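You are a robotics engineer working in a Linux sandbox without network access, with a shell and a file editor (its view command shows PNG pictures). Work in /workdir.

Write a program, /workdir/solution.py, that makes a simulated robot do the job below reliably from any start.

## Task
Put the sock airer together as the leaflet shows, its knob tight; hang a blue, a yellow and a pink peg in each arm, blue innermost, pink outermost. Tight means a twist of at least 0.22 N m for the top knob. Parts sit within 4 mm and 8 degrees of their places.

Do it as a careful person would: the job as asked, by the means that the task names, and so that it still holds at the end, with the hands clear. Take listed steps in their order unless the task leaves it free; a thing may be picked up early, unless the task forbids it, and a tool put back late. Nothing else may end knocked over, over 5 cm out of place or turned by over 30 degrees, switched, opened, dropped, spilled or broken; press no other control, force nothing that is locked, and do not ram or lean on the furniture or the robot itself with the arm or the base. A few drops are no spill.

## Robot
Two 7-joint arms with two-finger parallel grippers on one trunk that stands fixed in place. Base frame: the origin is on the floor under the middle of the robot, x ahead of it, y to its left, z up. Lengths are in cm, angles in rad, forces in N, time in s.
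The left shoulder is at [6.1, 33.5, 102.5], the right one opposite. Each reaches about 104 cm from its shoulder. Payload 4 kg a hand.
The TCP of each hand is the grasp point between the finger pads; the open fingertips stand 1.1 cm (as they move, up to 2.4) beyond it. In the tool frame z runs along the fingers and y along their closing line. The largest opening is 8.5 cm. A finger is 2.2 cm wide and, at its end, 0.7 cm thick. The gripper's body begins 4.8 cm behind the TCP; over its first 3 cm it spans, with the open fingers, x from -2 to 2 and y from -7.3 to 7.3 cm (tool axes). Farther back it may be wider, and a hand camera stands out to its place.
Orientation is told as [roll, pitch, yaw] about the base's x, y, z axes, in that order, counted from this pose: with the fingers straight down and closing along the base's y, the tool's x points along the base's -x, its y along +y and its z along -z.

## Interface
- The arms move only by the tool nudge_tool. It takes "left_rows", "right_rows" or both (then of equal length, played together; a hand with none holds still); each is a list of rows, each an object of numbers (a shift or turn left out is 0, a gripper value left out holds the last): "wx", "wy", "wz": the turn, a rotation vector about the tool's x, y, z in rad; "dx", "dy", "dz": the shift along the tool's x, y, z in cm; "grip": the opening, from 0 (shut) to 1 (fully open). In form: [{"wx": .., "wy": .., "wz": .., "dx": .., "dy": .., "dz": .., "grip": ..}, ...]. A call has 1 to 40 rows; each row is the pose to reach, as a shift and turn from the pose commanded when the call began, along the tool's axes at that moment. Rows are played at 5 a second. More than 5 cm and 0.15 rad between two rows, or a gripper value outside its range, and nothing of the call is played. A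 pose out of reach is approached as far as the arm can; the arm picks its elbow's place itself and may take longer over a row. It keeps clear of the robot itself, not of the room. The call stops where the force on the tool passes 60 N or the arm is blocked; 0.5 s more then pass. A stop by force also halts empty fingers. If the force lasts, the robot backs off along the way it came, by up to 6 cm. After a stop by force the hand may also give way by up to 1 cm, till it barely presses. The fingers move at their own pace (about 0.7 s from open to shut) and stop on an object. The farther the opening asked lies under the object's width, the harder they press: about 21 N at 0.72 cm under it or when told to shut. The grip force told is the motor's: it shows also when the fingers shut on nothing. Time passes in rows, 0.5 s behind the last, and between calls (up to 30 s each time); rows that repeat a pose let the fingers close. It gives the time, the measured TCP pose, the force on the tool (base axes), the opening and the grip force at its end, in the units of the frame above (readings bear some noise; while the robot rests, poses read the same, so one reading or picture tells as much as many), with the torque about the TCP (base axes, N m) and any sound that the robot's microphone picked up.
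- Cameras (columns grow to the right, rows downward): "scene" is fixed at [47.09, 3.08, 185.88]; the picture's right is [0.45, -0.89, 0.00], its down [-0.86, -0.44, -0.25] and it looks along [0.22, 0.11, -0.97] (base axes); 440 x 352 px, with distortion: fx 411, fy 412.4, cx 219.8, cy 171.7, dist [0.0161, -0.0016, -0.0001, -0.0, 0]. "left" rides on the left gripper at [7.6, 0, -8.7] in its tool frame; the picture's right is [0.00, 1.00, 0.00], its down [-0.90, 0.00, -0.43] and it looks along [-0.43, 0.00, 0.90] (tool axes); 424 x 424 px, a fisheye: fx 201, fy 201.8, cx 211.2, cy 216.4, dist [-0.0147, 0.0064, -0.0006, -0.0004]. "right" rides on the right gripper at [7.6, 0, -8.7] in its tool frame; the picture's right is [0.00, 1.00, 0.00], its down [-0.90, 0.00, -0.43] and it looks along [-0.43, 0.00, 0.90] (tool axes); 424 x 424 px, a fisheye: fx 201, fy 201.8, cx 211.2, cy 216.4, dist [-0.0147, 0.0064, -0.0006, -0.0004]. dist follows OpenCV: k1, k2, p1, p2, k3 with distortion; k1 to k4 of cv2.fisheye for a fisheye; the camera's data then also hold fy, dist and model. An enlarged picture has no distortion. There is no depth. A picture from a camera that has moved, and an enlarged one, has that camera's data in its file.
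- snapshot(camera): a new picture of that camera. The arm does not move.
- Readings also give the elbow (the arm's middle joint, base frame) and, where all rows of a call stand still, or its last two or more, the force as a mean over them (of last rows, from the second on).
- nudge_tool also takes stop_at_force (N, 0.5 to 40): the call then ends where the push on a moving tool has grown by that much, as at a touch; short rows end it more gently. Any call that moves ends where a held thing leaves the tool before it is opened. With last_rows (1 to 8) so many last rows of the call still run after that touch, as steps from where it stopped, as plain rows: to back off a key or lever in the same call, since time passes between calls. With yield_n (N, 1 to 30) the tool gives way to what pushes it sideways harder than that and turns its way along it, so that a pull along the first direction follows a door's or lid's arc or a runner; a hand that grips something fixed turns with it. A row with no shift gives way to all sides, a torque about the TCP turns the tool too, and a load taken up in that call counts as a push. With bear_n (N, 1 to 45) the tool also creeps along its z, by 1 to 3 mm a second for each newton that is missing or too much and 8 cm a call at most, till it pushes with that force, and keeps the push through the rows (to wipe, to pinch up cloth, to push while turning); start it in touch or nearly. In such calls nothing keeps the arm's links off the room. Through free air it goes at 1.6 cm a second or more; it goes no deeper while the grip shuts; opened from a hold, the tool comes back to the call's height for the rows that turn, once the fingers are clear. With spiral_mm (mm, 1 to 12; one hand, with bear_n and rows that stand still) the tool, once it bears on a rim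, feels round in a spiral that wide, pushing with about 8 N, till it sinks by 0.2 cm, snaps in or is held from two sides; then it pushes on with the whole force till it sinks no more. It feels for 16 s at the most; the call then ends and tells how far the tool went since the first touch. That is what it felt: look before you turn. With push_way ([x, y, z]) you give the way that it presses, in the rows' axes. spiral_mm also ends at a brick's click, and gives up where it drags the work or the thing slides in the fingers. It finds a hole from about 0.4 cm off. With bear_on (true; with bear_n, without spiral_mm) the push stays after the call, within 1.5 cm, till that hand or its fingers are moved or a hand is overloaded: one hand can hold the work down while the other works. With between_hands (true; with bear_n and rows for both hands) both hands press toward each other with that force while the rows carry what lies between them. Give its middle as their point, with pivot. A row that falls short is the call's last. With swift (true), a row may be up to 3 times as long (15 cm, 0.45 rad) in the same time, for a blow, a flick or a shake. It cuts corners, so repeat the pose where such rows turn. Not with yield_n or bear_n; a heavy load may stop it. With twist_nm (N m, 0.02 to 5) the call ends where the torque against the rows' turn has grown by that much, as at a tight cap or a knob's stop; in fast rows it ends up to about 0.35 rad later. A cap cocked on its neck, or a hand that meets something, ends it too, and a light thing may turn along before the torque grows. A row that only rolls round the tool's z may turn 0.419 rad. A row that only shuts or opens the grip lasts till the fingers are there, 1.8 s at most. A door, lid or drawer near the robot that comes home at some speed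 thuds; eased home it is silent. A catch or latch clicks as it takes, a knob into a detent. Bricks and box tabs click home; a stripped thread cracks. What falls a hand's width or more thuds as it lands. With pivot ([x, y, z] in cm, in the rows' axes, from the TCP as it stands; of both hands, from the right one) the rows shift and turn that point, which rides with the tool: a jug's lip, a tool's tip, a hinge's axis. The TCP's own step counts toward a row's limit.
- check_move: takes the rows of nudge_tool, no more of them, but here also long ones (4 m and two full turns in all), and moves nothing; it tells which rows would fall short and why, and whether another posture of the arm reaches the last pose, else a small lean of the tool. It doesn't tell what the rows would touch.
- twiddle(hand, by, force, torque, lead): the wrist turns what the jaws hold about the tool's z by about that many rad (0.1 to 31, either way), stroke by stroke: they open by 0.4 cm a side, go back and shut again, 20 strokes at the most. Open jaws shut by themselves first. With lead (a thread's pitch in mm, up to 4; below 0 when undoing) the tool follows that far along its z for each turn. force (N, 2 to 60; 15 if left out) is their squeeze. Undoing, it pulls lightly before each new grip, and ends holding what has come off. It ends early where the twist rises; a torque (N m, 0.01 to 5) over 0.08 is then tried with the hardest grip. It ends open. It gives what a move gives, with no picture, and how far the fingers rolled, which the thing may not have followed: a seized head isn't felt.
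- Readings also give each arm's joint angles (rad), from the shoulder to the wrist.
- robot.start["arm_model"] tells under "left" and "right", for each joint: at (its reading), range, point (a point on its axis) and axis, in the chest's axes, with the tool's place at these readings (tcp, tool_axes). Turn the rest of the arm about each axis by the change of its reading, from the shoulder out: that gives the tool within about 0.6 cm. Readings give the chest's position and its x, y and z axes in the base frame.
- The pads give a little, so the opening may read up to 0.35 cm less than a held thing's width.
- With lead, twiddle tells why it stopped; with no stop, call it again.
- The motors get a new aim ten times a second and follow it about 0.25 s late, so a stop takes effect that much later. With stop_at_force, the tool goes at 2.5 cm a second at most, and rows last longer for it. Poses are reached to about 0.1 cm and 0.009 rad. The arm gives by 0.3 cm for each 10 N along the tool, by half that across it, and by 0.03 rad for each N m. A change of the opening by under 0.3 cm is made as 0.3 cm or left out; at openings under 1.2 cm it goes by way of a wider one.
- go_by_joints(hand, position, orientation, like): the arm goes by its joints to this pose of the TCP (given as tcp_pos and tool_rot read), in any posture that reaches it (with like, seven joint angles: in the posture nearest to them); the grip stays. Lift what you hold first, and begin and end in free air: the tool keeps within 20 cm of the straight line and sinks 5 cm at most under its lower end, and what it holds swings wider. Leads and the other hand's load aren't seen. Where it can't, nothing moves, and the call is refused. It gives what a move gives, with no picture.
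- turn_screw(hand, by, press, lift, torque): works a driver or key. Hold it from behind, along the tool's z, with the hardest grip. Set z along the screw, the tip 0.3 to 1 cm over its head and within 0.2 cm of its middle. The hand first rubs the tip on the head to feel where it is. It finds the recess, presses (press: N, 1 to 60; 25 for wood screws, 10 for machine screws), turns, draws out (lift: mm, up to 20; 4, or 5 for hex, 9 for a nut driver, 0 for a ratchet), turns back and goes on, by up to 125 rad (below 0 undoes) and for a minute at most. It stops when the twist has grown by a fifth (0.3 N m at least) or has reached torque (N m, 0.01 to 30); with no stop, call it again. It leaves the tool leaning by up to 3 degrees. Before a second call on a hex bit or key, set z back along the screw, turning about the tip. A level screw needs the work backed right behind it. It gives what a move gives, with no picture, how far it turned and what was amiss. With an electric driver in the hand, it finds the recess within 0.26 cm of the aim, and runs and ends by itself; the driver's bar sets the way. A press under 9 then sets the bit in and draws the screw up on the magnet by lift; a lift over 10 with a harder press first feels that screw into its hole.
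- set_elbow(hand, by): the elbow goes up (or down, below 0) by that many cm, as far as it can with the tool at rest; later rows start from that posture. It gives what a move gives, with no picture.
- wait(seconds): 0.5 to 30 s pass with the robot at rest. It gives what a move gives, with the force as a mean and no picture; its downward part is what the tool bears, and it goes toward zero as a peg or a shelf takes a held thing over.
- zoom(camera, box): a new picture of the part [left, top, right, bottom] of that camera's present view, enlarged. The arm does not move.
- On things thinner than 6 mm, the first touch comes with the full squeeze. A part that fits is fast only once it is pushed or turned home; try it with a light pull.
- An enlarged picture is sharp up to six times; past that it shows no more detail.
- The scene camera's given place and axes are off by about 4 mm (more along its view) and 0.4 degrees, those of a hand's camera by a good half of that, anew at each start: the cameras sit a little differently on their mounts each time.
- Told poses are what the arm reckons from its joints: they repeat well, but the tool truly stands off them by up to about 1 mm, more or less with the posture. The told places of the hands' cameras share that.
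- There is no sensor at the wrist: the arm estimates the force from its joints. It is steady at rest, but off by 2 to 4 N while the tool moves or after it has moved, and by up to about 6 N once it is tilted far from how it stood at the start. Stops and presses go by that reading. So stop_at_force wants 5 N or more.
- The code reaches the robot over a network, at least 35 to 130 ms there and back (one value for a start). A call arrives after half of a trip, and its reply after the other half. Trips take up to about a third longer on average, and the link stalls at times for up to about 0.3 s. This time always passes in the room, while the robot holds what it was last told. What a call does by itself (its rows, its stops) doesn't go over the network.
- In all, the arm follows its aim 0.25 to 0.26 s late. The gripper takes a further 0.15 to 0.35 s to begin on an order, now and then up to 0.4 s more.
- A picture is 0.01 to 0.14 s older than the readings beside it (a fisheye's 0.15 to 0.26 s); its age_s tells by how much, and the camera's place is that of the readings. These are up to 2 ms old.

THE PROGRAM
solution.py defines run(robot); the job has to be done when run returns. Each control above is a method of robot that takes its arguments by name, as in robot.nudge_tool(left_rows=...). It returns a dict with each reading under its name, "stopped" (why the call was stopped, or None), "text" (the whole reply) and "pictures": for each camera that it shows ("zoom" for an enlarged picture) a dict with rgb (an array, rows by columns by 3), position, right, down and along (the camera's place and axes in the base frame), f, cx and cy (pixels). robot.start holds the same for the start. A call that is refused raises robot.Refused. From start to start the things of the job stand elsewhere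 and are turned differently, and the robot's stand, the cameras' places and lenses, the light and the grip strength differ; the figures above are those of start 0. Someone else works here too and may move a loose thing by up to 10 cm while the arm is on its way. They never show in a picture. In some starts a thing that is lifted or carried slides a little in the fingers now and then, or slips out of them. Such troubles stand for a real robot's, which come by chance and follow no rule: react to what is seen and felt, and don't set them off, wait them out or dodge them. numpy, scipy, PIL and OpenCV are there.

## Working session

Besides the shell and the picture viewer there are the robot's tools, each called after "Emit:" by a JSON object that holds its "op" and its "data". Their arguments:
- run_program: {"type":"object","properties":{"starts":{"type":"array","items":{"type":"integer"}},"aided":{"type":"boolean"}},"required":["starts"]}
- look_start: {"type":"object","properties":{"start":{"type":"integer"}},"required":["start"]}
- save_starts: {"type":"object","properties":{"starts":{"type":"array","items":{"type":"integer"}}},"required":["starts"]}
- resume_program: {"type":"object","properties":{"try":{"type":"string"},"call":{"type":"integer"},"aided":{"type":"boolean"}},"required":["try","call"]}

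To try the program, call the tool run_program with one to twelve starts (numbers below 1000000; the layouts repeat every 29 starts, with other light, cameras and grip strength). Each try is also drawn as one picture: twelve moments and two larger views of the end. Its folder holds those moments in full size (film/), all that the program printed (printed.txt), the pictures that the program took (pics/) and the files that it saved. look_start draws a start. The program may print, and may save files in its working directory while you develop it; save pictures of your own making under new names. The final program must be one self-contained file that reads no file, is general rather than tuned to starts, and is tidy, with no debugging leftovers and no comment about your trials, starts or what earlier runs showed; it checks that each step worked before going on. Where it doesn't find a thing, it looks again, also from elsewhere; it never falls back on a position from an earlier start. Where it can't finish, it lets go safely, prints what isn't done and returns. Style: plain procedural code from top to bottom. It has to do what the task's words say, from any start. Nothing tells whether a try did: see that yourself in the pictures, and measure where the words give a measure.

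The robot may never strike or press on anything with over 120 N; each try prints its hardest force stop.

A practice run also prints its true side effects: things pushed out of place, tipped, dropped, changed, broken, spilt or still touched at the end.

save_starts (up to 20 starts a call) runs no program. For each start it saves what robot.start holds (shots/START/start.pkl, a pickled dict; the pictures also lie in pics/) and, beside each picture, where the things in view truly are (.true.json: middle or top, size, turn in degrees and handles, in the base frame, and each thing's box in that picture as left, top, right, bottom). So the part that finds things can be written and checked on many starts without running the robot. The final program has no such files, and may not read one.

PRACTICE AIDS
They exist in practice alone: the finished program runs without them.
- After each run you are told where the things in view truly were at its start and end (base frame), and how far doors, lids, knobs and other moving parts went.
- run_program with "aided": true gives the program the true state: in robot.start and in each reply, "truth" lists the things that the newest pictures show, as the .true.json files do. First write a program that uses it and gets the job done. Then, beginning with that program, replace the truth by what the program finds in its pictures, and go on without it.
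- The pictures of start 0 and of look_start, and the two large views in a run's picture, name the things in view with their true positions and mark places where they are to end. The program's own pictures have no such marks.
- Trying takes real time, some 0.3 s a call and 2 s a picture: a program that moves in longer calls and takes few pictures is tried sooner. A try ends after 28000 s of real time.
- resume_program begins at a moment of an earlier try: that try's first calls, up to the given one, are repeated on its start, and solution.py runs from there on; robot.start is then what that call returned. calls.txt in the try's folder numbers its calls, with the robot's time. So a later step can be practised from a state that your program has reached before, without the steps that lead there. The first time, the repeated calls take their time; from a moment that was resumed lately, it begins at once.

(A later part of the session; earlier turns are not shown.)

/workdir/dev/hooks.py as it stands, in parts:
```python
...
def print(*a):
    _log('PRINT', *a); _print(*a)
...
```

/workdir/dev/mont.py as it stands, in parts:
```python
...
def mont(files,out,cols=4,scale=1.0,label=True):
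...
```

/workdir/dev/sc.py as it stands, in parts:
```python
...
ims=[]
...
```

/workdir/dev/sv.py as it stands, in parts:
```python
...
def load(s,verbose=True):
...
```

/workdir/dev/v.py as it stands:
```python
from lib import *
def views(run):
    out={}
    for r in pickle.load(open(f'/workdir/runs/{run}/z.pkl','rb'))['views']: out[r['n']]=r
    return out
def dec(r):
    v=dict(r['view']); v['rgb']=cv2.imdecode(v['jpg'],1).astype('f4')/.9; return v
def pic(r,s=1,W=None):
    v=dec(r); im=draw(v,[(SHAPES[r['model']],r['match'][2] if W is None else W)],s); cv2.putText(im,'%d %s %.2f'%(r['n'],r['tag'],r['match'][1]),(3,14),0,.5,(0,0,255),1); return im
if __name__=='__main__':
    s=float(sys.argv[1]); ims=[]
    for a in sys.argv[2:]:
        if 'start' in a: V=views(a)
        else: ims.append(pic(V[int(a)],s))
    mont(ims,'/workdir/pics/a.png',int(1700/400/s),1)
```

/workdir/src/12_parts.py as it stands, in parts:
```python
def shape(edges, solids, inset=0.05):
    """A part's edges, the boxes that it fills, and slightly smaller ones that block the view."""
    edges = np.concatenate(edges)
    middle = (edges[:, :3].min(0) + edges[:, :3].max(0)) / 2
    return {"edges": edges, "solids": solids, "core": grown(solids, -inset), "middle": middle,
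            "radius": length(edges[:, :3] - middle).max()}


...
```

Emit:
{"op": "run_program", "data": {"starts": [4,115,116,117,118,121,122,123,126,127,128,130], "aided": true}}

```text
start 4: the program ran to its end; ended at 1511 s after 874 calls; force stops 0; side effects: none; picture: runs/032_start4/film.png
truly, at the start (base frame, cm): airer foot middle [71.8, 9.8, 74.6], turned -2.0 degrees; square post middle [79.1, 36.9, 81.8], turned -99.0 degrees; square hub middle [81.6, -12.8, 74.0], turned -80.0 degrees; slotted arm middle [64.9, 32.0, 73.4], turned -2.0 degrees; slotted arm middle [67.6, 46.2, 74.7], turned 126.0 degrees; slotted arm middle [66.4, -16.0, 74.7], turned -90.0 degrees; slotted arm middle [71.9, -16.1, 74.7], turned -90.0 degrees; pink airer peg middle [59.2, 55.8, 75.9], turned -99.0 degrees; blue airer peg middle [58.6, 51.7, 75.9], turned -99.0 degrees; yellow airer peg middle [57.9, 47.6, 75.9], turned -99.0 degrees; yellow airer peg middle [57.2, 43.4, 75.9], turned -99.0 degrees; pink airer peg middle [56.5, 39.3, 75.9], turned -99.0 degrees; blue airer peg middle [55.8, 35.1, 75.9], turned -99.0 degrees; yellow airer peg middle [58.9, -8.3, 75.9], turned -90.0 degrees; pink airer peg middle [58.9, -12.5, 75.9], turned -90.0 degrees; blue airer peg middle [58.9, -16.7, 75.9], turned -90.0 degrees
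truly, at the end (base frame, cm): airer foot middle [61.6, 13.1, 74.6], turned -5.0 degrees; square post middle [61.6, 13.1, 83.1], turned -95.0 degrees; square hub middle [61.6, 13.1, 88.8], turned -96.0 degrees; slotted arm middle [69.6, 12.2, 89.3], turned -6.0 degrees; slotted arm middle [62.4, 21.1, 89.3], turned 84.0 degrees; slotted arm middle [53.6, 13.9, 89.3], turned 174.0 degrees; slotted arm middle [60.7, 5.1, 89.3], turned -96.0 degrees; pink airer peg middle [63.0, 26.3, 89.2], turned 84.0 degrees; blue airer peg middle [55.5, 13.7, 89.1], turned 174.0 degrees; yellow airer peg middle [71.3, 12.0, 89.1], turned 174.0 degrees; yellow airer peg middle [62.6, 22.7, 89.1], turned 84.0 degrees; pink airer peg middle [48.5, 14.4, 89.1], turned 174.0 degrees; blue airer peg middle [62.3, 19.2, 89.1], turned 85.0 degrees; yellow airer peg middle [52.0, 14.0, 89.1], turned -6.0 degrees; pink airer peg middle [74.8, 11.7, 89.1], turned -6.0 degrees; blue airer peg middle [67.8, 12.4, 89.1], turned -6.0 degrees
Trying again: the arm is not where it was.
Trying again: the arm left the left hand.
Trying again: the pink peg left the left hand.
The sock airer is complete.

start 115: the program ran to its end; ended at 1679 s after 1015 calls; force stops 0; side effects: none; picture: runs/032_start115/film.png
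truly, at the start (base frame, cm): airer foot middle [73.8, 9.8, 74.6], turned -119.0 degrees; square post middle [85.8, 37.5, 81.8], turned -90.0 degrees; square hub middle [86.4, -11.0, 74.0], turned -76.0 degrees; slotted arm middle [58.4, 30.2, 72.9], turned 79.0 degrees; slotted arm middle [79.0, 32.0, 73.0], turned -94.0 degrees; slotted arm middle [68.0, -22.5, 73.4], turned -85.0 degrees; slotted arm middle [91.4, -24.5, 73.1], turned 51.0 degrees; pink airer peg middle [63.1, 53.0, 75.9], turned -90.0 degrees; blue airer peg middle [63.1, 48.8, 75.9], turned -90.0 degrees; yellow airer peg middle [63.1, 44.6, 75.9], turned -90.0 degrees; yellow airer peg middle [63.1, 40.4, 75.9], turned -90.0 degrees; pink airer peg middle [63.1, 36.2, 75.9], turned -90.0 degrees; blue airer peg middle [63.1, 32.0, 75.9], turned -90.0 degrees; yellow airer peg middle [63.5, -8.1, 75.9], turned -86.0 degrees; pink airer peg middle [63.8, -12.3, 75.9], turned -86.0 degrees; blue airer peg middle [64.1, -16.5, 75.9], turned -86.0 degrees
truly, at the end (base frame, cm): airer foot middle [67.0, 12.4, 74.6], turned -88.0 degrees; square post middle [67.0, 12.4, 83.1], turned -178.0 degrees; square hub middle [67.0, 12.4, 88.8], turned -89.0 degrees; slotted arm middle [67.1, 4.3, 89.3], turned -89.0 degrees; slotted arm middle [58.9, 12.3, 89.3], turned -180.0 degrees; slotted arm middle [75.0, 12.5, 89.3], turned 1.0 degrees; slotted arm middle [66.9, 20.4, 89.3], turned 90.0 degrees; pink airer peg middle [53.8, 12.2, 89.1], turned -180.0 degrees; blue airer peg middle [66.9, 18.5, 89.1], turned 90.0 degrees; yellow airer peg middle [76.7, 12.5, 89.1], turned -179.0 degrees; yellow airer peg middle [66.9, 22.1, 89.1], turned 91.0 degrees; pink airer peg middle [66.9, 25.6,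 89.1], turned 90.0 degrees; blue airer peg middle [60.8, 12.3, 89.1], turned 0.0 degrees; yellow airer peg middle [57.3, 12.3, 89.1], turned -179.0 degrees; pink airer peg middle [67.2, -0.8, 89.1], turned -90.0 degrees; blue airer peg middle [67.1, 6.2, 89.1], turned -90.0 degrees
Trying again: the post has to be taken anew.
Trying again: the blue peg is not where it was.
The sock airer is complete.

start 116: the program ran to its end; ended at 1422 s after 779 calls; force stops 0; side effects: none; picture: runs/032_start116/film.png
truly, at the start (base frame, cm): airer foot middle [71.9, 19.2, 74.6], turned 10.0 degrees; square post middle [83.2, 40.9, 81.8], turned -87.0 degrees; square hub middle [78.1, -11.8, 74.0], turned -5.0 degrees; slotted arm middle [67.6, 47.9, 74.7], turned -87.0 degrees; slotted arm middle [73.1, 48.2, 74.7], turned -87.0 degrees; slotted arm middle [71.1, -14.5, 74.7], turned -100.0 degrees; slotted arm middle [72.6, -30.1, 73.3], turned -148.0 degrees; pink airer peg middle [59.7, 55.2, 75.9], turned -87.0 degrees; blue airer peg middle [59.9, 51.0, 75.9], turned -87.0 degrees; yellow airer peg middle [60.2, 46.8, 75.9], turned -87.0 degrees; yellow airer peg middle [60.4, 42.6, 75.9], turned -87.0 degrees; pink airer peg middle [60.6, 38.4, 75.9], turned -87.0 degrees; blue airer peg middle [60.8, 34.2, 75.9], turned -87.0 degrees; yellow airer peg middle [60.0, -7.4, 75.9], turned -90.0 degrees; pink airer peg middle [60.0, -11.6, 75.9], turned -90.0 degrees; blue airer peg middle [60.0, -15.8, 75.9], turned -90.0 degrees
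truly, at the end (base frame, cm): airer foot middle [63.4, 13.5, 74.6], turned 2.0 degrees; square post middle [63.3, 13.5, 83.2], turned -178.0 degrees; square hub middle [63.3, 13.5, 88.8], turned 1.0 degrees; slotted arm middle [63.4, 5.5, 89.3], turned -89.0 degrees; slotted arm middle [63.3, 21.5, 89.3], turned 90.0 degrees; slotted arm middle [55.3, 13.5, 89.3], turned -180.0 degrees; slotted arm middle [71.4, 13.5, 89.3], turned 0.0 degrees; pink airer peg middle [50.1, 13.5, 89.1], turned 180.0 degrees; blue airer peg middle [57.2, 13.5, 89.1], turned 179.0 degrees; yellow airer peg middle [73.1, 13.5, 89.2], turned -178.0 degrees; yellow airer peg middle [63.4, 23.2, 89.1], turned 90.0 degrees; pink airer peg middle [63.3, 26.7, 89.1], turned 90.0 degrees; blue airer peg middle [63.4, 19.7, 89.1], turned 90.0 degrees; yellow airer peg middle [53.6, 13.5, 89.1], turned -179.0 degrees; pink airer peg middle [76.6, 13.6, 89.2], turned 1.0 degrees; blue airer peg middle [69.6, 13.5, 89.1], turned 1.0 degrees
Trying again: the arm is not where it was.
The sock airer is complete.

start 117: the program ran to its end; ended at 1350 s after 736 calls; force stops 0; side effects: none; picture: runs/032_start117/film.png
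truly, at the start (base frame, cm): airer foot middle [78.5, 14.6, 74.6], turned -59.0 degrees; square post middle [83.0, 41.6, 81.8], turned -80.0 degrees; square hub middle [80.3, -11.8, 74.0], turned -82.0 degrees; slotted arm middle [66.7, 46.5, 74.7], turned -80.0 degrees; slotted arm middle [74.1, 45.3, 74.7], turned 85.0 degrees; slotted arm middle [65.0, -14.4, 74.7], turned -92.0 degrees; slotted arm middle [70.5, -14.6, 74.7], turned -92.0 degrees; pink airer peg middle [57.9, 52.7, 75.9], turned -80.0 degrees; blue airer peg middle [58.7, 48.6, 75.9], turned -80.0 degrees; yellow airer peg middle [59.4, 44.4, 75.9], turned -80.0 degrees; yellow airer peg middle [60.2, 40.3, 75.9], turned -80.0 degrees; pink airer peg middle [60.9, 36.2, 75.9], turned -80.0 degrees; blue airer peg middle [61.7, 32.0, 75.9], turned -80.0 degrees; yellow airer peg middle [57.8, -6.3, 75.9], turned -92.0 degrees; pink airer peg middle [57.6, -10.5, 75.9], turned -92.0 degrees; blue airer peg middle [57.4, -14.7, 75.9], turned -92.0 degrees
truly, at the end (base frame, cm): airer foot middle [61.5, 12.9, 74.6], turned -86.0 degrees; square post middle [61.5, 12.9, 83.1], turned -86.0 degrees; square hub middle [61.5, 12.9, 88.8], turned -87.0 degrees; slotted arm middle [61.1, 20.9, 89.3], turned 93.0 degrees; slotted arm middle [69.5, 13.3, 89.3], turned 3.0 degrees; slotted arm middle [62.0, 4.9, 89.3], turned -86.0 degrees; slotted arm middle [53.5, 12.5, 89.3], turned -177.0 degrees; pink airer peg middle [60.9, 26.1, 89.1], turned 93.0 degrees; blue airer peg middle [55.4, 12.6, 89.1], turned -178.0 degrees; yellow airer peg middle [51.9, 12.3, 89.1], turned -177.0 degrees; yellow airer peg middle [71.2, 13.3, 89.1], turned 3.0 degrees; pink airer peg middle [48.3, 12.2, 89.1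], turned -177.0 degrees; blue airer peg middle [61.2, 19.1, 89.1], turned 93.0 degrees; yellow airer peg middle [61.1, 22.6, 89.1], turned -87.0 degrees; pink airer peg middle [74.7, 13.5, 89.2], turned 2.0 degrees; blue airer peg middle [67.7, 13.1, 89.1], turned 3.0 degrees
Trying again: the hub is not where it was.
The sock airer is complete.

start 118: the program ran to its end; ended at 1324 s after 719 calls; force stops 0; side effects: none; picture: runs/032_start118/film.png
truly, at the start (base frame, cm): airer foot middle [67.0, 12.6, 74.6], turned -79.0 degrees; square post middle [79.8, 38.3, 81.8], turned -90.0 degrees; square hub middle [80.8, -12.5, 74.0], turned -80.0 degrees; slotted arm middle [69.0, 49.4, 74.7], turned 144.0 degrees; slotted arm middle [72.8, 36.7, 73.4], turned 56.0 degrees; slotted arm middle [65.6, -15.7, 74.7], turned -90.0 degrees; slotted arm middle [82.5, -28.8, 72.9], turned -168.0 degrees; pink airer peg middle [57.2, 53.9, 75.9], turned -90.0 degrees; blue airer peg middle [57.2, 49.7, 75.9], turned -90.0 degrees; yellow airer peg middle [57.1, 45.5, 75.9], turned -90.0 degrees; yellow airer peg middle [57.1, 41.3, 75.9], turned -90.0 degrees; pink airer peg middle [57.1, 37.1, 75.9], turned -90.0 degrees; blue airer peg middle [57.1, 32.9, 75.9], turned -90.0 degrees; yellow airer peg middle [58.1, -8.0, 75.9], turned -90.0 degrees; pink airer peg middle [58.1, -12.2, 75.9], turned -90.0 degrees; blue airer peg middle [58.1, -16.4, 75.9], turned -90.0 degrees
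truly, at the end (base frame, cm): airer foot middle [67.0, 12.6, 74.6], turned -79.0 degrees; square post middle [67.0, 12.5, 83.1], turned -79.0 degrees; square hub middle [67.0, 12.5, 88.8], turned -79.0 degrees; slotted arm middle [65.6, 20.5, 89.3], turned 99.0 degrees; slotted arm middle [68.5, 4.7, 89.3], turned -79.0 degrees; slotted arm middle [74.9, 14.0, 89.3], turned 11.0 degrees; slotted arm middle [59.1, 11.0, 89.3], turned -169.0 degrees; pink airer peg middle [64.8, 25.6, 89.1], turned 102.0 degrees; blue airer peg middle [60.9, 11.4, 89.1], turned -171.0 degrees; yellow airer peg middle [65.4, 22.1, 89.1], turned 100.0 degrees; yellow airer peg middle [68.8, 3.0, 89.2], turned -79.0 degrees; pink airer peg middle [54.0, 10.0, 89.1], turned -170.0 degrees; blue airer peg middle [66.0, 18.6, 89.1], turned -81.0 degrees; yellow airer peg middle [76.6, 14.4, 89.1], turned 11.0 degrees; pink airer peg middle [69.5, -0.5, 89.2], turned -79.0 degrees; blue airer peg middle [73.1, 13.7, 89.1], turned 11.0 degrees
The sock airer is complete.

start 121: the program ran to its end; ended at 1329 s after 722 calls; force stops 0; side effects: none; picture: runs/032_start121/film.png
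truly, at the start (base frame, cm): airer foot middle [68.2, 9.6, 74.6], turned -88.0 degrees; square post middle [80.3, 36.9, 81.8], turned -101.0 degrees; square hub middle [79.7, -11.5, 74.0], turned 179.0 degrees; slotted arm middle [67.2, 31.5, 72.9], turned 130.0 degrees; slotted arm middle [66.0, 51.6, 74.7], turned -94.0 degrees; slotted arm middle [64.5, -20.9, 74.6], turned 79.0 degrees; slotted arm middle [71.2, -22.9, 73.9], turned -97.0 degrees; pink airer peg middle [60.9, 56.4, 75.9], turned -101.0 degrees; blue airer peg middle [60.1, 52.2, 75.9], turned -101.0 degrees; yellow airer peg middle [59.3, 48.1, 75.9], turned -101.0 degrees; yellow airer peg middle [58.5, 44.0, 75.9], turned -101.0 degrees; pink airer peg middle [57.7, 39.9, 75.9], turned -101.0 degrees; blue airer peg middle [57.0, 35.7, 75.9], turned -101.0 degrees; yellow airer peg middle [58.1, -8.0, 75.9], turned -90.0 degrees; pink airer peg middle [58.1, -12.2, 75.9], turned -90.0 degrees; blue airer peg middle [58.1, -16.4, 75.9], turned -90.0 degrees
truly, at the end (base frame, cm): airer foot middle [61.8, 13.4, 74.6], turned -96.0 degrees; square post middle [61.7, 13.4, 83.1], turned -96.0 degrees; square hub middle [61.7, 13.4, 88.8], turned 172.0 degrees; slotted arm middle [53.8, 14.4, 89.3], turned 173.0 degrees; slotted arm middle [62.9, 21.3, 89.3], turned 82.0 degrees; slotted arm middle [69.7, 12.4, 89.3], turned -7.0 degrees; slotted arm middle [60.7, 5.4, 89.3], turned -98.0 degrees; pink airer peg middle [48.6, 15.2, 89.1], turned 173.0 degrees; blue airer peg middle [55.6, 14.2, 89.1], turned 173.0 degrees; yellow airer peg middle [71.4, 12.2, 89.1], turned 172.0 degrees; yellow airer peg middle [52.1, 14.7, 89.1], turned 173.0 degrees; pink airer peg middle [63.7,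 26.5, 89.1], turned -98.0 degrees; blue airer peg middle [62.6, 19.5, 89.1], turned 82.0 degrees; yellow airer peg middle [63.2, 23.0, 89.1], turned -98.0 degrees; pink airer peg middle [74.9, 11.7, 89.1], turned -7.0 degrees; blue airer peg middle [67.9, 12.6, 89.1], turned -8.0 degrees
The sock airer is complete.

start 122: the program ran to its end; ended at 1289 s after 736 calls; force stops 0; side effects: none; picture: runs/032_start122/film.png
truly, at the start (base frame, cm): airer foot middle [49.3, 53.9, 74.6], turned 78.0 degrees; square post middle [33.0, 82.5, 81.8], turned -40.0 degrees; square hub middle [79.0, 28.6, 74.0], turned -94.0 degrees; slotted arm middle [30.4, 67.4, 73.4], turned -128.0 degrees; slotted arm middle [11.6, 84.7, 72.9], turned 38.0 degrees; slotted arm middle [61.0, 27.4, 74.7], turned 125.0 degrees; slotted arm middle [63.9, 34.4, 74.7], turned -43.0 degrees; pink airer peg middle [6.5, 75.2, 75.9], turned -40.0 degrees; blue airer peg middle [9.7, 72.5, 75.9], turned -40.0 degrees; yellow airer peg middle [12.9, 69.7, 75.9], turned -40.0 degrees; yellow airer peg middle [16.1, 67.0, 75.9], turned -40.0 degrees; pink airer peg middle [19.3, 64.3, 75.9], turned -40.0 degrees; blue airer peg middle [22.5, 61.6, 75.9], turned -40.0 degrees; yellow airer peg middle [49.4, 30.1, 75.9], turned -43.0 degrees; pink airer peg middle [52.5, 27.3, 75.9], turned -43.0 degrees; blue airer peg middle [55.6, 24.4, 75.9], turned -43.0 degrees
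truly, at the end (base frame, cm): airer foot middle [49.4, 53.9, 74.6], turned 78.0 degrees; square post middle [49.3, 54.0, 83.1], turned -102.0 degrees; square hub middle [49.3, 54.0, 88.8], turned -103.0 degrees; slotted arm middle [47.6, 46.1, 89.3], turned -103.0 degrees; slotted arm middle [57.2, 52.2, 89.3], turned -12.0 degrees; slotted arm middle [41.5, 55.8, 89.3], turned 167.0 degrees; slotted arm middle [51.2, 61.8, 89.3], turned 77.0 degrees; pink airer peg middle [52.3, 66.8, 89.1], turned -103.0 degrees; blue airer peg middle [55.4, 52.6, 89.1], turned 167.0 degrees; yellow airer peg middle [51.6, 63.5, 89.1], turned -103.0 degrees; yellow airer peg middle [47.2, 44.5, 89.1], turned -103.0 degrees; pink airer peg middle [62.3, 51.1, 89.1], turned 168.0 degrees; blue airer peg middle [50.8, 60.1, 89.1], turned -103.0 degrees; yellow airer peg middle [58.8, 51.9, 89.1], turned -13.0 degrees; pink airer peg middle [36.5, 57.1, 89.1], turned -13.0 degrees; blue airer peg middle [48.0, 47.9, 89.1], turned 77.0 degrees
Trying again: the arm left the left hand.
The sock airer is complete.

start 123: the program ran to its end; ended at 1897 s after 1173 calls; force stops 0; side effects: none; picture: runs/032_start123/film.png
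truly, at the start (base frame, cm): airer foot middle [72.7, 15.2, 74.6], turned -69.0 degrees; square post middle [80.2, 44.8, 81.8], turned -91.0 degrees; square hub middle [79.0, -5.4, 74.0], turned -76.0 degrees; slotted arm middle [70.2, 43.0, 73.4], turned -141.0 degrees; slotted arm middle [74.2, 60.5, 72.9], turned -62.0 degrees; slotted arm middle [81.3, -22.5, 72.9], turned -173.0 degrees; slotted arm middle [65.8, -16.2, 74.6], turned 45.0 degrees; pink airer peg middle [57.7, 60.5, 75.9], turned -91.0 degrees; blue airer peg middle [57.6, 56.3, 75.9], turned -91.0 degrees; yellow airer peg middle [57.6, 52.1, 75.9], turned -91.0 degrees; yellow airer peg middle [57.5, 47.9, 75.9], turned -91.0 degrees; pink airer peg middle [57.5, 43.7, 75.9], turned -91.0 degrees; blue airer peg middle [57.4, 39.5, 75.9], turned -91.0 degrees; yellow airer peg middle [56.0, -2.7, 75.9], turned -86.0 degrees; pink airer peg middle [56.3, -6.8, 75.9], turned -86.0 degrees; blue airer peg middle [56.6, -11.0, 75.9], turned -86.0 degrees
truly, at the end (base frame, cm): airer foot middle [68.0, 20.8, 74.6], turned -59.0 degrees; square post middle [68.0, 20.8, 83.1], turned -59.0 degrees; square hub middle [68.0, 20.8, 88.8], turned -60.0 degrees; slotted arm middle [64.0, 27.7, 89.3], turned 120.0 degrees; slotted arm middle [74.9, 24.8, 89.3], turned 30.0 degrees; slotted arm middle [61.0, 16.8, 89.3], turned -151.0 degrees; slotted arm middle [72.2, 13.9, 89.3], turned -58.0 degrees; pink airer peg middle [57.7, 60.5, 75.9], turned -91.0 degrees; blue airer peg middle [64.9, 26.1, 89.1], turned 120.0 degrees; yellow airer peg middle [57.6, 52.1, 75.9], turned -91.0 degrees; yellow airer peg middle [57.5, 47.9, 75.9], turned -91.0 degrees; pink airer peg middle [57.5, 43.7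, 75.9], turned -91.0 degrees; blue airer peg middle [62.6, 17.7, 89.1], turned -151.0 degrees; yellow airer peg middle [56.0, -2.7, 75.9], turned -86.0 degrees; pink airer peg middle [56.3, -6.8, 75.9], turned -86.0 degrees; blue airer peg middle [73.4, 23.9, 89.2], turned 30.0 degrees
Trying again: the arm left the left hand.
Trying again: the arm has to be taken anew.
Trying again: the blue peg is not in its place.
Trying again: the blue peg is not in its place.
Trying again: the blue peg is not in its place.
Trying again: the blue peg is not in its place.
Trying again: the blue peg is not in its place.
Trying again: the blue peg is not in its place.
Trying again: the blue peg is not in its place.
Trying again: the blue peg is not in its place.
Trying again: the blue peg is not in its place.
Trying again: the blue peg is not in its place.
Trying again: the blue peg is not in its place.
Trying again: the blue peg is not in its place.
Not done: blue peg, yellow peg, yellow peg, yellow peg, yellow peg, pink peg, pink peg, pink peg, pink peg

start 126: the program ran to its end; ended at 2741 s after 1798 calls; force stops 0; side effects: none; picture: runs/032_start126/film.png
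truly, at the start (base frame, cm): airer foot middle [73.9, 13.0, 74.6], turned 106.0 degrees; square post middle [79.3, 39.6, 81.8], turned -88.0 degrees; square hub middle [80.0, -11.3, 74.0], turned -78.0 degrees; slotted arm middle [70.2, 46.1, 74.0], turned 46.0 degrees; slotted arm middle [68.0, 30.6, 72.9], turned 26.0 degrees; slotted arm middle [64.5, -26.6, 72.9], turned 115.0 degrees; slotted arm middle [70.5, -14.9, 74.7], turned -88.0 degrees; pink airer peg middle [56.1, 54.3, 75.9], turned -88.0 degrees; blue airer peg middle [56.2, 50.1, 75.9], turned -88.0 degrees; yellow airer peg middle [56.4, 45.9, 75.9], turned -88.0 degrees; yellow airer peg middle [56.5, 41.7, 75.9], turned -88.0 degrees; pink airer peg middle [56.7, 37.5, 75.9], turned -88.0 degrees; blue airer peg middle [56.8, 33.3, 75.9], turned -88.0 degrees; yellow airer peg middle [57.2, -7.7, 75.9], turned -88.0 degrees; pink airer peg middle [57.3, -11.9, 75.9], turned -88.0 degrees; blue airer peg middle [57.5, -16.1, 75.9], turned -88.0 degrees
truly, at the end (base frame, cm): airer foot middle [62.1, 13.1, 74.6], turned 91.0 degrees; square post middle [62.1, 13.1, 83.1], turned -89.0 degrees; square hub middle [62.1, 13.1, 88.8], turned -90.0 degrees; slotted arm middle [62.3, 5.0, 89.3], turned -88.0 degrees; slotted arm middle [62.2, 21.1, 89.3], turned 89.0 degrees; slotted arm middle [54.1, 13.1, 89.3], turned 180.0 degrees; slotted arm middle [70.2, 13.0, 89.3], turned 0.0 degrees; pink airer peg middle [48.9, 13.0, 89.1], turned 179.0 degrees; blue airer peg middle [56.0, 13.0, 89.1], turned 179.0 degrees; yellow airer peg middle [71.9, 13.0, 89.1], turned 180.0 degrees; yellow airer peg middle [52.4, 13.0, 89.1], turned 179.0 degrees; pink airer peg middle [62.3, 26.3, 89.1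], turned 89.0 degrees; blue airer peg middle [62.2, 19.2, 89.1], turned -91.0 degrees; yellow airer peg middle [62.3, 22.8, 89.1], turned -90.0 degrees; pink airer peg middle [66.3, 36.4, 73.5], turned 173.0 degrees; blue airer peg middle [66.0, 22.8, 72.6], turned -50.0 degrees
Trying again: the foot is not where it was put.
Trying again: the foot is not where it was put.
Trying again: the hub is not where it was put.
Trying again: the hub is not where it was put.
Trying again: the arm is not where it was.
Trying again: no arm is to be seen.
Trying again: no arm is to be seen.
Trying again: the arm is not where it was put.
Trying again: the arm is not where it was put.
Trying again: the arm is not where it was put.
Trying again: the arm is not where it was put.
Trying again: the arm is not where it was put.
Trying again: no arm is to be seen.
Trying again: the arm is not where it was.
Trying again: the arm is not where it was.
Trying again: no arm is to be seen.
Trying again: the arm is not where it was.
Trying again: the arm is not where it was.
Trying again: no arm is to be seen.
Trying again: the arm is not where it was.
Trying again: the arm is not where it was.
Not done: arm, blue peg, yellow peg, pink peg

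start 127: the program ran to its end; ended at 1435 s after 764 calls; force stops 0; side effects: none; picture: runs/032_start127/film.png
truly, at the start (base frame, cm): airer foot middle [74.1, 7.6, 74.6], turned -128.0 degrees; square post middle [82.2, 37.4, 81.8], turned -93.0 degrees; square hub middle [70.6, -32.2, 73.9], turned 121.0 degrees; slotted arm middle [55.1, 29.4, 72.5], turned -87.0 degrees; slotted arm middle [73.6, 39.9, 74.2], turned -67.0 degrees; slotted arm middle [63.5, -15.8, 74.7], turned -90.0 degrees; slotted arm middle [69.0, -15.8, 74.7], turned -90.0 degrees; pink airer peg middle [60.4, 54.2, 75.9], turned -93.0 degrees; blue airer peg middle [60.2, 50.0, 75.9], turned -93.0 degrees; yellow airer peg middle [59.9, 45.8, 75.9], turned -93.0 degrees; yellow airer peg middle [59.7, 41.6, 75.9], turned -93.0 degrees; pink airer peg middle [59.4, 37.4, 75.9], turned -93.0 degrees; blue airer peg middle [59.2, 33.2, 75.9], turned -93.0 degrees; yellow airer peg middle [56.0, -8.1, 75.9], turned -90.0 degrees; pink airer peg middle [56.0, -12.3, 75.9], turned -90.0 degrees; blue airer peg middle [56.0, -16.5, 75.9], turned -90.0 degrees
truly, at the end (base frame, cm): airer foot middle [63.2, 12.4, 74.6], turned -93.0 degrees; square post middle [63.2, 12.4, 83.1], turned -93.0 degrees; square hub middle [63.2, 12.4, 88.8], turned -94.0 degrees; slotted arm middle [71.2, 11.9, 89.3], turned -4.0 degrees; slotted arm middle [63.8, 20.4, 89.3], turned 85.0 degrees; slotted arm middle [62.7, 4.4, 89.3], turned -93.0 degrees; slotted arm middle [55.1, 13.0, 89.3], turned 176.0 degrees; pink airer peg middle [64.2, 25.6, 89.1], turned 86.0 degrees; blue airer peg middle [63.7, 18.6, 89.1], turned 86.0 degrees; yellow airer peg middle [72.8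, 11.7, 89.1], turned 176.0 degrees; yellow airer peg middle [64.0, 22.1, 89.1], turned 86.0 degrees; pink airer peg middle [50.0, 13.3, 89.1], turned 176.0 degrees; blue airer peg middle [57.0, 12.9, 89.1], turned 175.0 degrees; yellow airer peg middle [53.5, 13.1, 89.1], turned -4.0 degrees; pink airer peg middle [76.4, 11.5, 89.2], turned -4.0 degrees; blue airer peg middle [69.4, 12.0, 89.1], turned -4.0 degrees
Trying again: the knob is not where it was.
The sock airer is complete.

start 128: the program ran to its end; ended at 1362 s after 764 calls; force stops 0; side effects: none; picture: runs/032_start128/film.png
truly, at the start (base frame, cm): airer foot middle [65.8, 9.7, 74.6], turned -58.0 degrees; square post middle [83.4, 37.8, 81.8], turned -94.0 degrees; square hub middle [79.5, -31.2, 74.0], turned 83.0 degrees; slotted arm middle [80.2, 54.6, 72.9], turned -50.0 degrees; slotted arm middle [73.8, 29.7, 73.0], turned -119.0 degrees; slotted arm middle [85.7, -13.6, 73.0], turned 15.0 degrees; slotted arm middle [64.6, -21.9, 74.6], turned 94.0 degrees; pink airer peg middle [61.9, 55.0, 75.9], turned -94.0 degrees; blue airer peg middle [61.6, 50.8, 75.9], turned -94.0 degrees; yellow airer peg middle [61.2, 46.6, 75.9], turned -94.0 degrees; yellow airer peg middle [60.9, 42.4, 75.9], turned -94.0 degrees; pink airer peg middle [60.6, 38.2, 75.9], turned -94.0 degrees; blue airer peg middle [60.3, 34.0, 75.9], turned -94.0 degrees; yellow airer peg middle [57.6, -7.0, 75.9], turned -93.0 degrees; pink airer peg middle [57.4, -11.2, 75.9], turned -93.0 degrees; blue airer peg middle [57.2, -15.4, 75.9], turned -93.0 degrees
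truly, at the end (base frame, cm): airer foot middle [62.1, 13.4, 74.6], turned -93.0 degrees; square post middle [62.1, 13.4, 83.2], turned 177.0 degrees; square hub middle [62.1, 13.4, 88.8], turned 86.0 degrees; slotted arm middle [61.5, 5.4, 89.3], turned -94.0 degrees; slotted arm middle [54.1, 14.0, 89.3], turned 175.0 degrees; slotted arm middle [70.1, 12.7, 89.3], turned -5.0 degrees; slotted arm middle [62.9, 21.3, 89.3], turned 84.0 degrees; pink airer peg middle [48.9, 14.4, 89.1], turned 175.0 degrees; blue airer peg middle [55.9, 13.9, 89.1], turned 175.0 degrees; yellow airer peg middle [71.8, 12.6, 89.1], turned 176.0 degrees; yellow airer peg middle [63.1, 23.0, 89.1], turned 85.0 degrees; pink airer peg middle [63.5, 26.5, 89.2], turned 85.0 degrees; blue airer peg middle [62.7, 19.5, 89.1], turned 84.0 degrees; yellow airer peg middle [52.4, 14.1, 89.1], turned 175.0 degrees; pink airer peg middle [75.2, 12.3, 89.2], turned -5.0 degrees; blue airer peg middle [68.3, 12.8, 89.1], turned -5.0 degrees
The sock airer is complete.

start 130: the program ran to its end; ended at 1480 s after 852 calls; force stops 0; side effects: none; picture: runs/032_start130/film.png
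truly, at the start (base frame, cm): airer foot middle [73.0, 19.8, 74.6], turned 18.0 degrees; square post middle [89.8, 51.4, 81.8], turned -81.0 degrees; square hub middle [85.9, -1.2, 74.0], turned -161.0 degrees; slotted arm middle [78.7, 41.0, 73.0], turned -64.0 degrees; slotted arm middle [78.9, 65.6, 74.2], turned -95.0 degrees; slotted arm middle [70.6, -5.7, 74.7], turned -90.0 degrees; slotted arm middle [85.0, -12.7, 73.4], turned -8.0 degrees; pink airer peg middle [64.9, 63.2, 75.9], turned -81.0 degrees; blue airer peg middle [65.6, 59.0, 75.9], turned -81.0 degrees; yellow airer peg middle [66.2, 54.9, 75.9], turned -81.0 degrees; yellow airer peg middle [66.9, 50.7, 75.9], turned -81.0 degrees; pink airer peg middle [67.6, 46.6, 75.9], turned -81.0 degrees; blue airer peg middle [68.2, 42.4, 75.9], turned -81.0 degrees; yellow airer peg middle [63.1, 2.0, 75.9], turned -90.0 degrees; pink airer peg middle [63.1, -2.2, 75.9], turned -90.0 degrees; blue airer peg middle [63.1, -6.4, 75.9], turned -90.0 degrees
truly, at the end (base frame, cm): airer foot middle [68.0, 22.4, 74.6], turned 19.0 degrees; square post middle [68.0, 22.4, 83.2], turned -161.0 degrees; square hub middle [67.9, 22.4, 88.8], turned -162.0 degrees; slotted arm middle [70.4, 14.7, 89.3], turned -72.0 degrees; slotted arm middle [60.3, 19.9, 89.3], turned -162.0 degrees; slotted arm middle [65.5, 30.0, 89.3], turned 108.0 degrees; slotted arm middle [75.6, 24.8, 89.3], turned 18.0 degrees; pink airer peg middle [55.4, 18.2, 89.1], turned -162.0 degrees; blue airer peg middle [66.1, 28.3, 89.1], turned 107.0 degrees; yellow airer peg middle [58.7, 19.3, 89.1], turned -162.0 degrees; yellow airer peg middle [65.0, 31.6, 89.1], turned 108.0 degrees; pink airer peg middle [64.0, 35.0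, 89.1], turned 108.0 degrees; blue airer peg middle [62.1, 20.4, 89.1], turned 17.0 degrees; yellow airer peg middle [77.2, 25.3, 89.2], turned 18.0 degrees; pink airer peg middle [71.9, 9.8, 89.2], turned -73.0 degrees; blue airer peg middle [73.9, 24.2, 89.1], turned 18.0 degrees
Trying again: the hub left the right hand.
The sock airer is complete.
```

```bash
cd /workdir; rm -rf runs/*/pics runs/02[157]_* ; grep -E "STEP|PRINT|TAMP" runs/032_start123/log.txt | cut -c1-90 | sed -n 9,30p
```

```text
 342    520 STEP 6 arm 3 real 1054 cpu 149
 380    593 STEP 7 arm 2 real 1132 cpu 155
 418    655 STEP 8 arm 1 real 1208 cpu 164
 466    741 STEP 9 knob 1 real 1302 cpu 172
 551   1039 STEP 10 blue peg 4 real 1676 cpu 179
 584   1090 STEP 11 blue peg 3 real 1742 cpu 183
 613   1138 STEP 12 blue peg 2 real 1807 cpu 186
 645   1187 STEP 13 blue peg 1 real 1870 cpu 190
 701   1280   TAMP 0.65
 701   1280 PRINT Trying again: the blue peg is not in its place.
 729   1287 STEP 14 blue peg 1 real 2054 cpu 204
 742   1333   TAMP 0.60
 742   1333 PRINT Trying again: the blue peg is not in its place.
 773   1345 STEP 15 blue peg 1 real 2140 cpu 214
 787   1391   TAMP 0.63
 787   1391 PRINT Trying again: the blue peg is not in its place.
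 815   1399 STEP 16 blue peg 1 real 2221 cpu 225
 828   1444   TAMP 0.37
 828   1444 PRINT Trying again: the blue peg is not in its place.
 859   1456 STEP 17 blue peg 1 real 2301 cpu 235
 873   1503   TAMP 0.65
 873   1503 PRINT Trying again: the blue peg is not in its place.
```

```bash
cd /workdir; grep -E "ALIGN|survey s[123] " runs/032_start126/log.txt | cut -c1-120; grep -E " host | seated " runs/032_start126/log.txt | sed -E 's/ +/ /g' | cut -c1-130 | head -24
```

```text
  30     20 survey s1 scene cpu 23 missing ['arm', 'arm', 'arm', 'arm']
  34     58   ALIGN left 0.70 [0.18 0.12 0.26] [-0.01 -0.02 -0.13]
  41     62 survey s2 left cpu 3 missing ['arm', 'arm', 'arm', 'arm']
  47     77   ALIGN right 0.73 [-0.06 -0.28  0.32] [ 0.01 -0.04 -0.06]
  54     81 survey s3 right cpu 20 missing ['arm', 'arm', 'arm']
  54     81   ALIGN scene 0.81 [ 0.49  0.27 -0.22] [ 0.1   0.3  -0.04]
 89 166 v11 host left q0.57 e9.6 foot#2 [62.08 13.05 74.54] y-178.9 t0.1 ERR [-0.02 0.05 -0.06] y-1 t0
 98 180 v14 host left q0.61 e9.6 foot#2 [62.08 13. 74.57] y-177.5 t0.2 ERR [-0.02 -0. -0.03] y0 t0
 99 180 v15 seated left q0.73 e10.7 post#3 [62.1 12.99 83.33] y-178.3 t0.1 ERR [ 0. -0.01 0.23] y-0 t0
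 116 215 v19 host right q0.22 e-3.8 foot#2 [62.11 12.9 74.58] y-176.7 t0.2 ERR [ 0.01 -0.1 -0.02] y1 t0
 147 237 v21 host right q0.69 e3.3 foot#2 [62.12 12.99 74.6 ] y-178.7 t0.0 ERR [ 0.02 -0.01 -0. ] y-1 t0
 148 237 v22 host right q0.74 e9.7 post#3 [62.08 12.95 83.15] y-178.3 t0.2 ERR [-0.02 -0.05 0.05] y-0 t0
 160 256 v26 host right q0.26 e-3.4 foot#2 [62.07 12.98 74.52] y-178.3 t0.1 ERR [-0.03 -0.02 -0.08] y-0 t0
 196 311 v28 host left q0.52 e4.7 foot#2 [62.01 13.04 74.56] y-178.8 t0.1 ERR [-0.09 0.04 -0.04] y-1 t0
 197 311 v29 host left q0.60 e3.3 post#3 [62.03 13.03 83.15] y-178.2 t0.0 ERR [-0.07 0.03 -0.05] y-0 t0
 225 365 v35 host right q0.36 e3.5 hub#4 [62.14 12.97 88.81] y-178.0 t0.0 ERR [ 0.04 -0.03 0.01] y-0 t0
 256 387 v37 host right q0.42 e6.8 hub#4 [62.13 12.98 88.82] y-178.0 t0.2 ERR [ 0.03 -0.02 0.02] y-0 t0
 267 402 v41 host right q0.33 e1.6 hub#4 [61.84 12.96 88.81] y-178.5 t0.2 ERR [-0.06 -0.04 0.01] y-1 t-2
 344 516 v48 host left q0.62 e21.2 hub#4 [61.84 13.01 88.83] y-178.8 t0.7 ERR [-0.06 0.01 0.03] y-1 t-1
 366 556 v53 host left q0.65 e20.2 hub#4 [61.79 13.02 88.84] y-178.6 t0.3 ERR [-0.11 0.02 0.04] y-1 t-2
 377 570 v57 host left q0.49 e12.8 hub#4 [61.8 13.26 88.83] y-178.7 t0.6 ERR [-0.1 0.06 0.03] y-1 t-2
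 378 570 v58 seated left q0.68 e12.6 arm#19 [61.62 21.23 89.04] y91.2 t2.4 ERR [-0.08 0.03 0.04] y0 t-1
 499 736 v74 host left q0.45 e8.0 hub#4 [61.89 13.24 88.85] y-178.9 t0.5 ERR [-0.01 0.04 0.05] y-1 t-3
 510 749 v78 host left q0.57 e11.4 hub#4 [61.89 13.04 88.83] y-179.3 t0.7 ERR [-0.01 0.04 0.03] y-0 t-0
 511 749 v79 seated left q0.42 e3.8 arm#17 [62.01 5.06 89.25] y-89.1 t1.0 ERR [0.01 0.16 0.05] y-0 t-1
 709 1008 v104 host left q0.50 e8.9 hub#4 [61.84 13.09 88.82] y-179.0 t0.5 ERR [-0.06 0.09 0.02] y0 t-0
 720 1023 v108 host left q0.63 e11.4 hub#4 [62.08 13.06 88.83] y-178.8 t0.2 ERR [-0.02 0.06 0.03] y0 t0
 721 1023 v109 seated left q0.72 e12.4 arm#20 [70.06 13.25 89.25] y1.4 t0.9 ERR [-0.04 0.15 0.05] y0 t-0
 739 1060 v113 host right q0.43 e3.6 hub#4 [62.08 12.96 88.81] y-178.9 t0.2 ERR [-0.02 -0.04 0.01] y0 t0
 751 1085 v116 host left q0.46 e3.1 hub#4 [62.13 13.03 88.82] y-178.9 t0.1 ERR [0.03 0.03 0.02] y0 t0
```

```bash
cd /workdir; cat dev/sc.py | head -20; cd dev; OMP_NUM_THREADS=1 OPENBLAS_NUM_THREADS=1 python - <<'E'
from v import *
z=pickle.load(open('/workdir/runs/032_start126/z.pkl','rb')); s=pickle.loads(z['states'][0][1]); print(s['gains'])
for r in ('032_start127','032_start4','032_start116'): print(pickle.loads(pickle.load(open(f'/workdir/runs/{r}/z.pkl','rb'))['states'][0][1])['gains'])
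V=views('032_start126'); ims=[pic(V[n],1) for n in (11,19,35,41,57)]
a=cv2.imread('/workdir/runs/032_start126/s1.jpg')[...,::-1]; h=a.shape[0]
ims.append(cv2.resize(a[h//4:3*h//4,h//4:3*h//4],(400,400),interpolation=cv2.INTER_AREA))
for n in (2,3): ims.append(cv2.resize(cv2.imread(f'/workdir/runs/032_start126/s{n}.jpg')[...,::-1],(400,400),interpolation=cv2.INTER_AREA))
mont(ims,'/workdir/pics/a.png',4,1)
E
```

```text
"""sc.py run:n ...  downscaled survey pictures"""
import sys,cv2,numpy as np
ims=[]
for a in sys.argv[1:]:
    r,n=a.split(':'); im=cv2.imread(f'/workdir/runs/{r}/s{n}.jpg')
    if len(im)>1000:
        m=(im[...,2].astype(int)-im[...,1]>110); ys,xs=np.nonzero(m); im=im[max(ys.min()-120,0):ys.max()+60,max(xs.min()-100,0):xs.max()+100]
    ims.append(cv2.resize(im,(int(im.shape[1]*520/im.shape[0]),520),interpolation=cv2.INTER_AREA))
cv2.imwrite('/workdir/pics/a.png',np.hstack(ims))
{'scene': array([1.051, 1.   , 0.931], dtype=float32), 'left': array([1.13 , 1.   , 0.924], dtype=float32), 'right': array([1.17 , 1.   , 0.934], dtype=float32)}
{'scene': array([0.981, 1.   , 0.958], dtype=float32), 'left': array([0.965, 1.   , 1.007], dtype=float32), 'right': array([0.984, 1.   , 0.992], dtype=float32)}
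{'scene': array([0.995, 1.   , 0.967], dtype=float32), 'left': array([0.958, 1.   , 1.02 ], dtype=float32), 'right': array([0.961, 1.   , 1.013], dtype=float32)}
{'scene': array([1.018, 1.   , 0.998], dtype=float32), 'left': array([0.99 , 1.   , 1.041], dtype=float32), 'right': array([0.987, 1.   , 1.035], dtype=float32)}
```

View /workdir/pics/a.png

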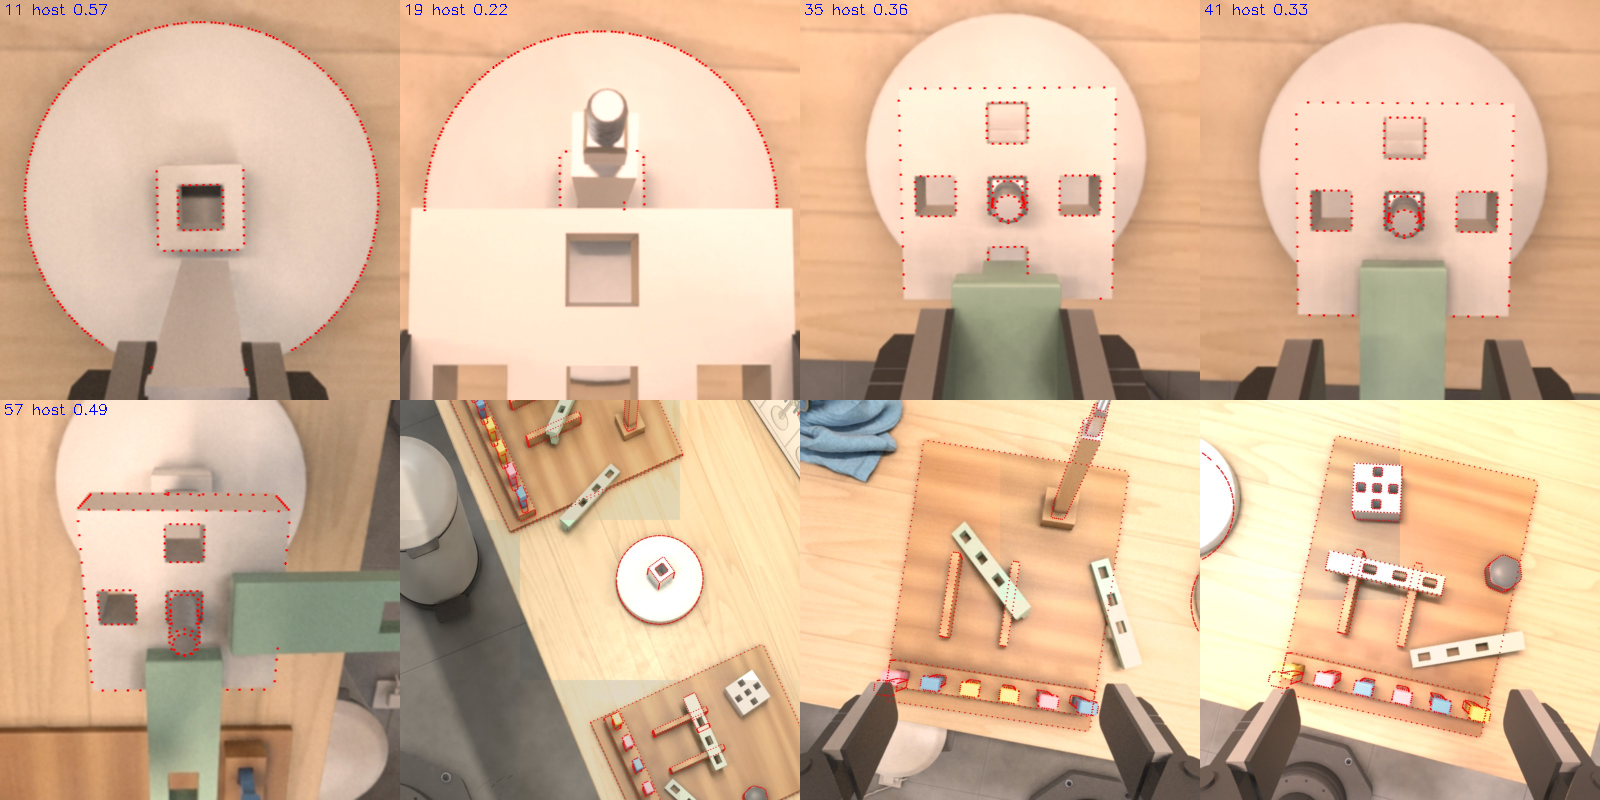

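Emit:
{"op": "save_starts", "data": {"starts": [126,200,201,202,203,204,205,206,207,208,209,210,211,212,213,214,215,216,217,218]}}

```text
shots/126: start.pkl, pics/000_scene.true.json, pics/000_right.true.json, pics/000_left.true.json
shots/200: start.pkl, pics/000_scene.true.json, pics/000_right.true.json, pics/000_left.true.json
shots/201: start.pkl, pics/000_scene.true.json, pics/000_right.true.json, pics/000_left.true.json
shots/202: start.pkl, pics/000_scene.true.json, pics/000_right.true.json, pics/000_left.true.json
shots/203: start.pkl, pics/000_scene.true.json, pics/000_right.true.json, pics/000_left.true.json
shots/204: start.pkl, pics/000_scene.true.json, pics/000_right.true.json, pics/000_left.true.json
shots/205: start.pkl, pics/000_scene.true.json, pics/000_right.true.json, pics/000_left.true.json
shots/206: start.pkl, pics/000_scene.true.json, pics/000_right.true.json, pics/000_left.true.json
shots/207: start.pkl, pics/000_scene.true.json, pics/000_right.true.json, pics/000_left.true.json
shots/208: start.pkl, pics/000_scene.true.json, pics/000_right.true.json, pics/000_left.true.json
shots/209: start.pkl, pics/000_scene.true.json, pics/000_right.true.json, pics/000_left.true.json
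shots/210: start.pkl, pics/000_scene.true.json, pics/000_right.true.json, pics/000_left.true.json
shots/211: start.pkl, pics/000_scene.true.json, pics/000_right.true.json, pics/000_left.true.json
shots/212: start.pkl, pics/000_scene.true.json, pics/000_right.true.json, pics/000_left.true.json
shots/213: start.pkl, pics/000_scene.true.json, pics/000_right.true.json, pics/000_left.true.json
shots/214: start.pkl, pics/000_scene.true.json, pics/000_right.true.json, pics/000_left.true.json
shots/215: start.pkl, pics/000_scene.true.json, pics/000_right.true.json, pics/000_left.true.json
shots/216: start.pkl, pics/000_scene.true.json, pics/000_right.true.json, pics/000_left.true.json
shots/217: start.pkl, pics/000_scene.true.json, pics/000_right.true.json, pics/000_left.true.json
shots/218: start.pkl, pics/000_scene.true.json, pics/000_right.true.json, pics/000_left.true.json
```

Emit:
{"op": "save_starts", "data": {"starts": [219,220,221,222,223,224,225,226,227,228,229,230,231,232,233,234,235,236,237,238]}}

```text
shots/219: start.pkl, pics/000_scene.true.json, pics/000_right.true.json, pics/000_left.true.json
shots/220: start.pkl, pics/000_scene.true.json, pics/000_right.true.json, pics/000_left.true.json
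shots/221: start.pkl, pics/000_scene.true.json, pics/000_right.true.json, pics/000_left.true.json
shots/222: start.pkl, pics/000_scene.true.json, pics/000_right.true.json, pics/000_left.true.json
shots/223: start.pkl, pics/000_scene.true.json, pics/000_right.true.json, pics/000_left.true.json
shots/224: start.pkl, pics/000_scene.true.json, pics/000_right.true.json, pics/000_left.true.json
shots/225: start.pkl, pics/000_scene.true.json, pics/000_right.true.json, pics/000_left.true.json
shots/226: start.pkl, pics/000_scene.true.json, pics/000_right.true.json, pics/000_left.true.json
shots/227: start.pkl, pics/000_scene.true.json, pics/000_right.true.json, pics/000_left.true.json
shots/228: start.pkl, pics/000_scene.true.json, pics/000_right.true.json, pics/000_left.true.json
shots/229: start.pkl, pics/000_scene.true.json, pics/000_right.true.json, pics/000_left.true.json
shots/230: start.pkl, pics/000_scene.true.json, pics/000_right.true.json, pics/000_left.true.json
shots/231: start.pkl, pics/000_scene.true.json, pics/000_right.true.json, pics/000_left.true.json
shots/232: start.pkl, pics/000_scene.true.json, pics/000_right.true.json, pics/000_left.true.json
shots/233: start.pkl, pics/000_scene.true.json, pics/000_right.true.json, pics/000_left.true.json
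shots/234: start.pkl, pics/000_scene.true.json, pics/000_right.true.json, pics/000_left.true.json
shots/235: start.pkl, pics/000_scene.true.json, pics/000_right.true.json, pics/000_left.true.json
shots/236: start.pkl, pics/000_scene.true.json, pics/000_right.true.json, pics/000_left.true.json
shots/237: start.pkl, pics/000_scene.true.json, pics/000_right.true.json, pics/000_left.true.json
shots/238: start.pkl, pics/000_scene.true.json, pics/000_right.true.json, pics/000_left.true.json
```

Emit:
{"op": "save_starts", "data": {"starts": [239,240,241,242,243,244,245,246,247,248,249,250,251,252,253,254,255,256,257,258]}}

```text
shots/239: start.pkl, pics/000_scene.true.json, pics/000_right.true.json, pics/000_left.true.json
shots/240: start.pkl, pics/000_scene.true.json, pics/000_right.true.json, pics/000_left.true.json
shots/241: start.pkl, pics/000_scene.true.json, pics/000_right.true.json, pics/000_left.true.json
shots/242: start.pkl, pics/000_scene.true.json, pics/000_right.true.json, pics/000_left.true.json
shots/243: start.pkl, pics/000_scene.true.json, pics/000_right.true.json, pics/000_left.true.json
shots/244: start.pkl, pics/000_scene.true.json, pics/000_right.true.json, pics/000_left.true.json
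shots/245: start.pkl, pics/000_scene.true.json, pics/000_right.true.json, pics/000_left.true.json
shots/246: start.pkl, pics/000_scene.true.json, pics/000_right.true.json, pics/000_left.true.json
shots/247: start.pkl, pics/000_scene.true.json, pics/000_right.true.json, pics/000_left.true.json
shots/248: start.pkl, pics/000_scene.true.json, pics/000_right.true.json, pics/000_left.true.json
shots/249: start.pkl, pics/000_scene.true.json, pics/000_right.true.json, pics/000_left.true.json
shots/250: start.pkl, pics/000_scene.true.json, pics/000_right.true.json, pics/000_left.true.json
shots/251: start.pkl, pics/000_scene.true.json, pics/000_right.true.json, pics/000_left.true.json
shots/252: start.pkl, pics/000_scene.true.json, pics/000_right.true.json, pics/000_left.true.json
shots/253: start.pkl, pics/000_scene.true.json, pics/000_right.true.json, pics/000_left.true.json
shots/254: start.pkl, pics/000_scene.true.json, pics/000_right.true.json, pics/000_left.true.json
shots/255: start.pkl, pics/000_scene.true.json, pics/000_right.true.json, pics/000_left.true.json
shots/256: start.pkl, pics/000_scene.true.json, pics/000_right.true.json, pics/000_left.true.json
shots/257: start.pkl, pics/000_scene.true.json, pics/000_right.true.json, pics/000_left.true.json
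shots/258: start.pkl, pics/000_scene.true.json, pics/000_right.true.json, pics/000_left.true.json
```

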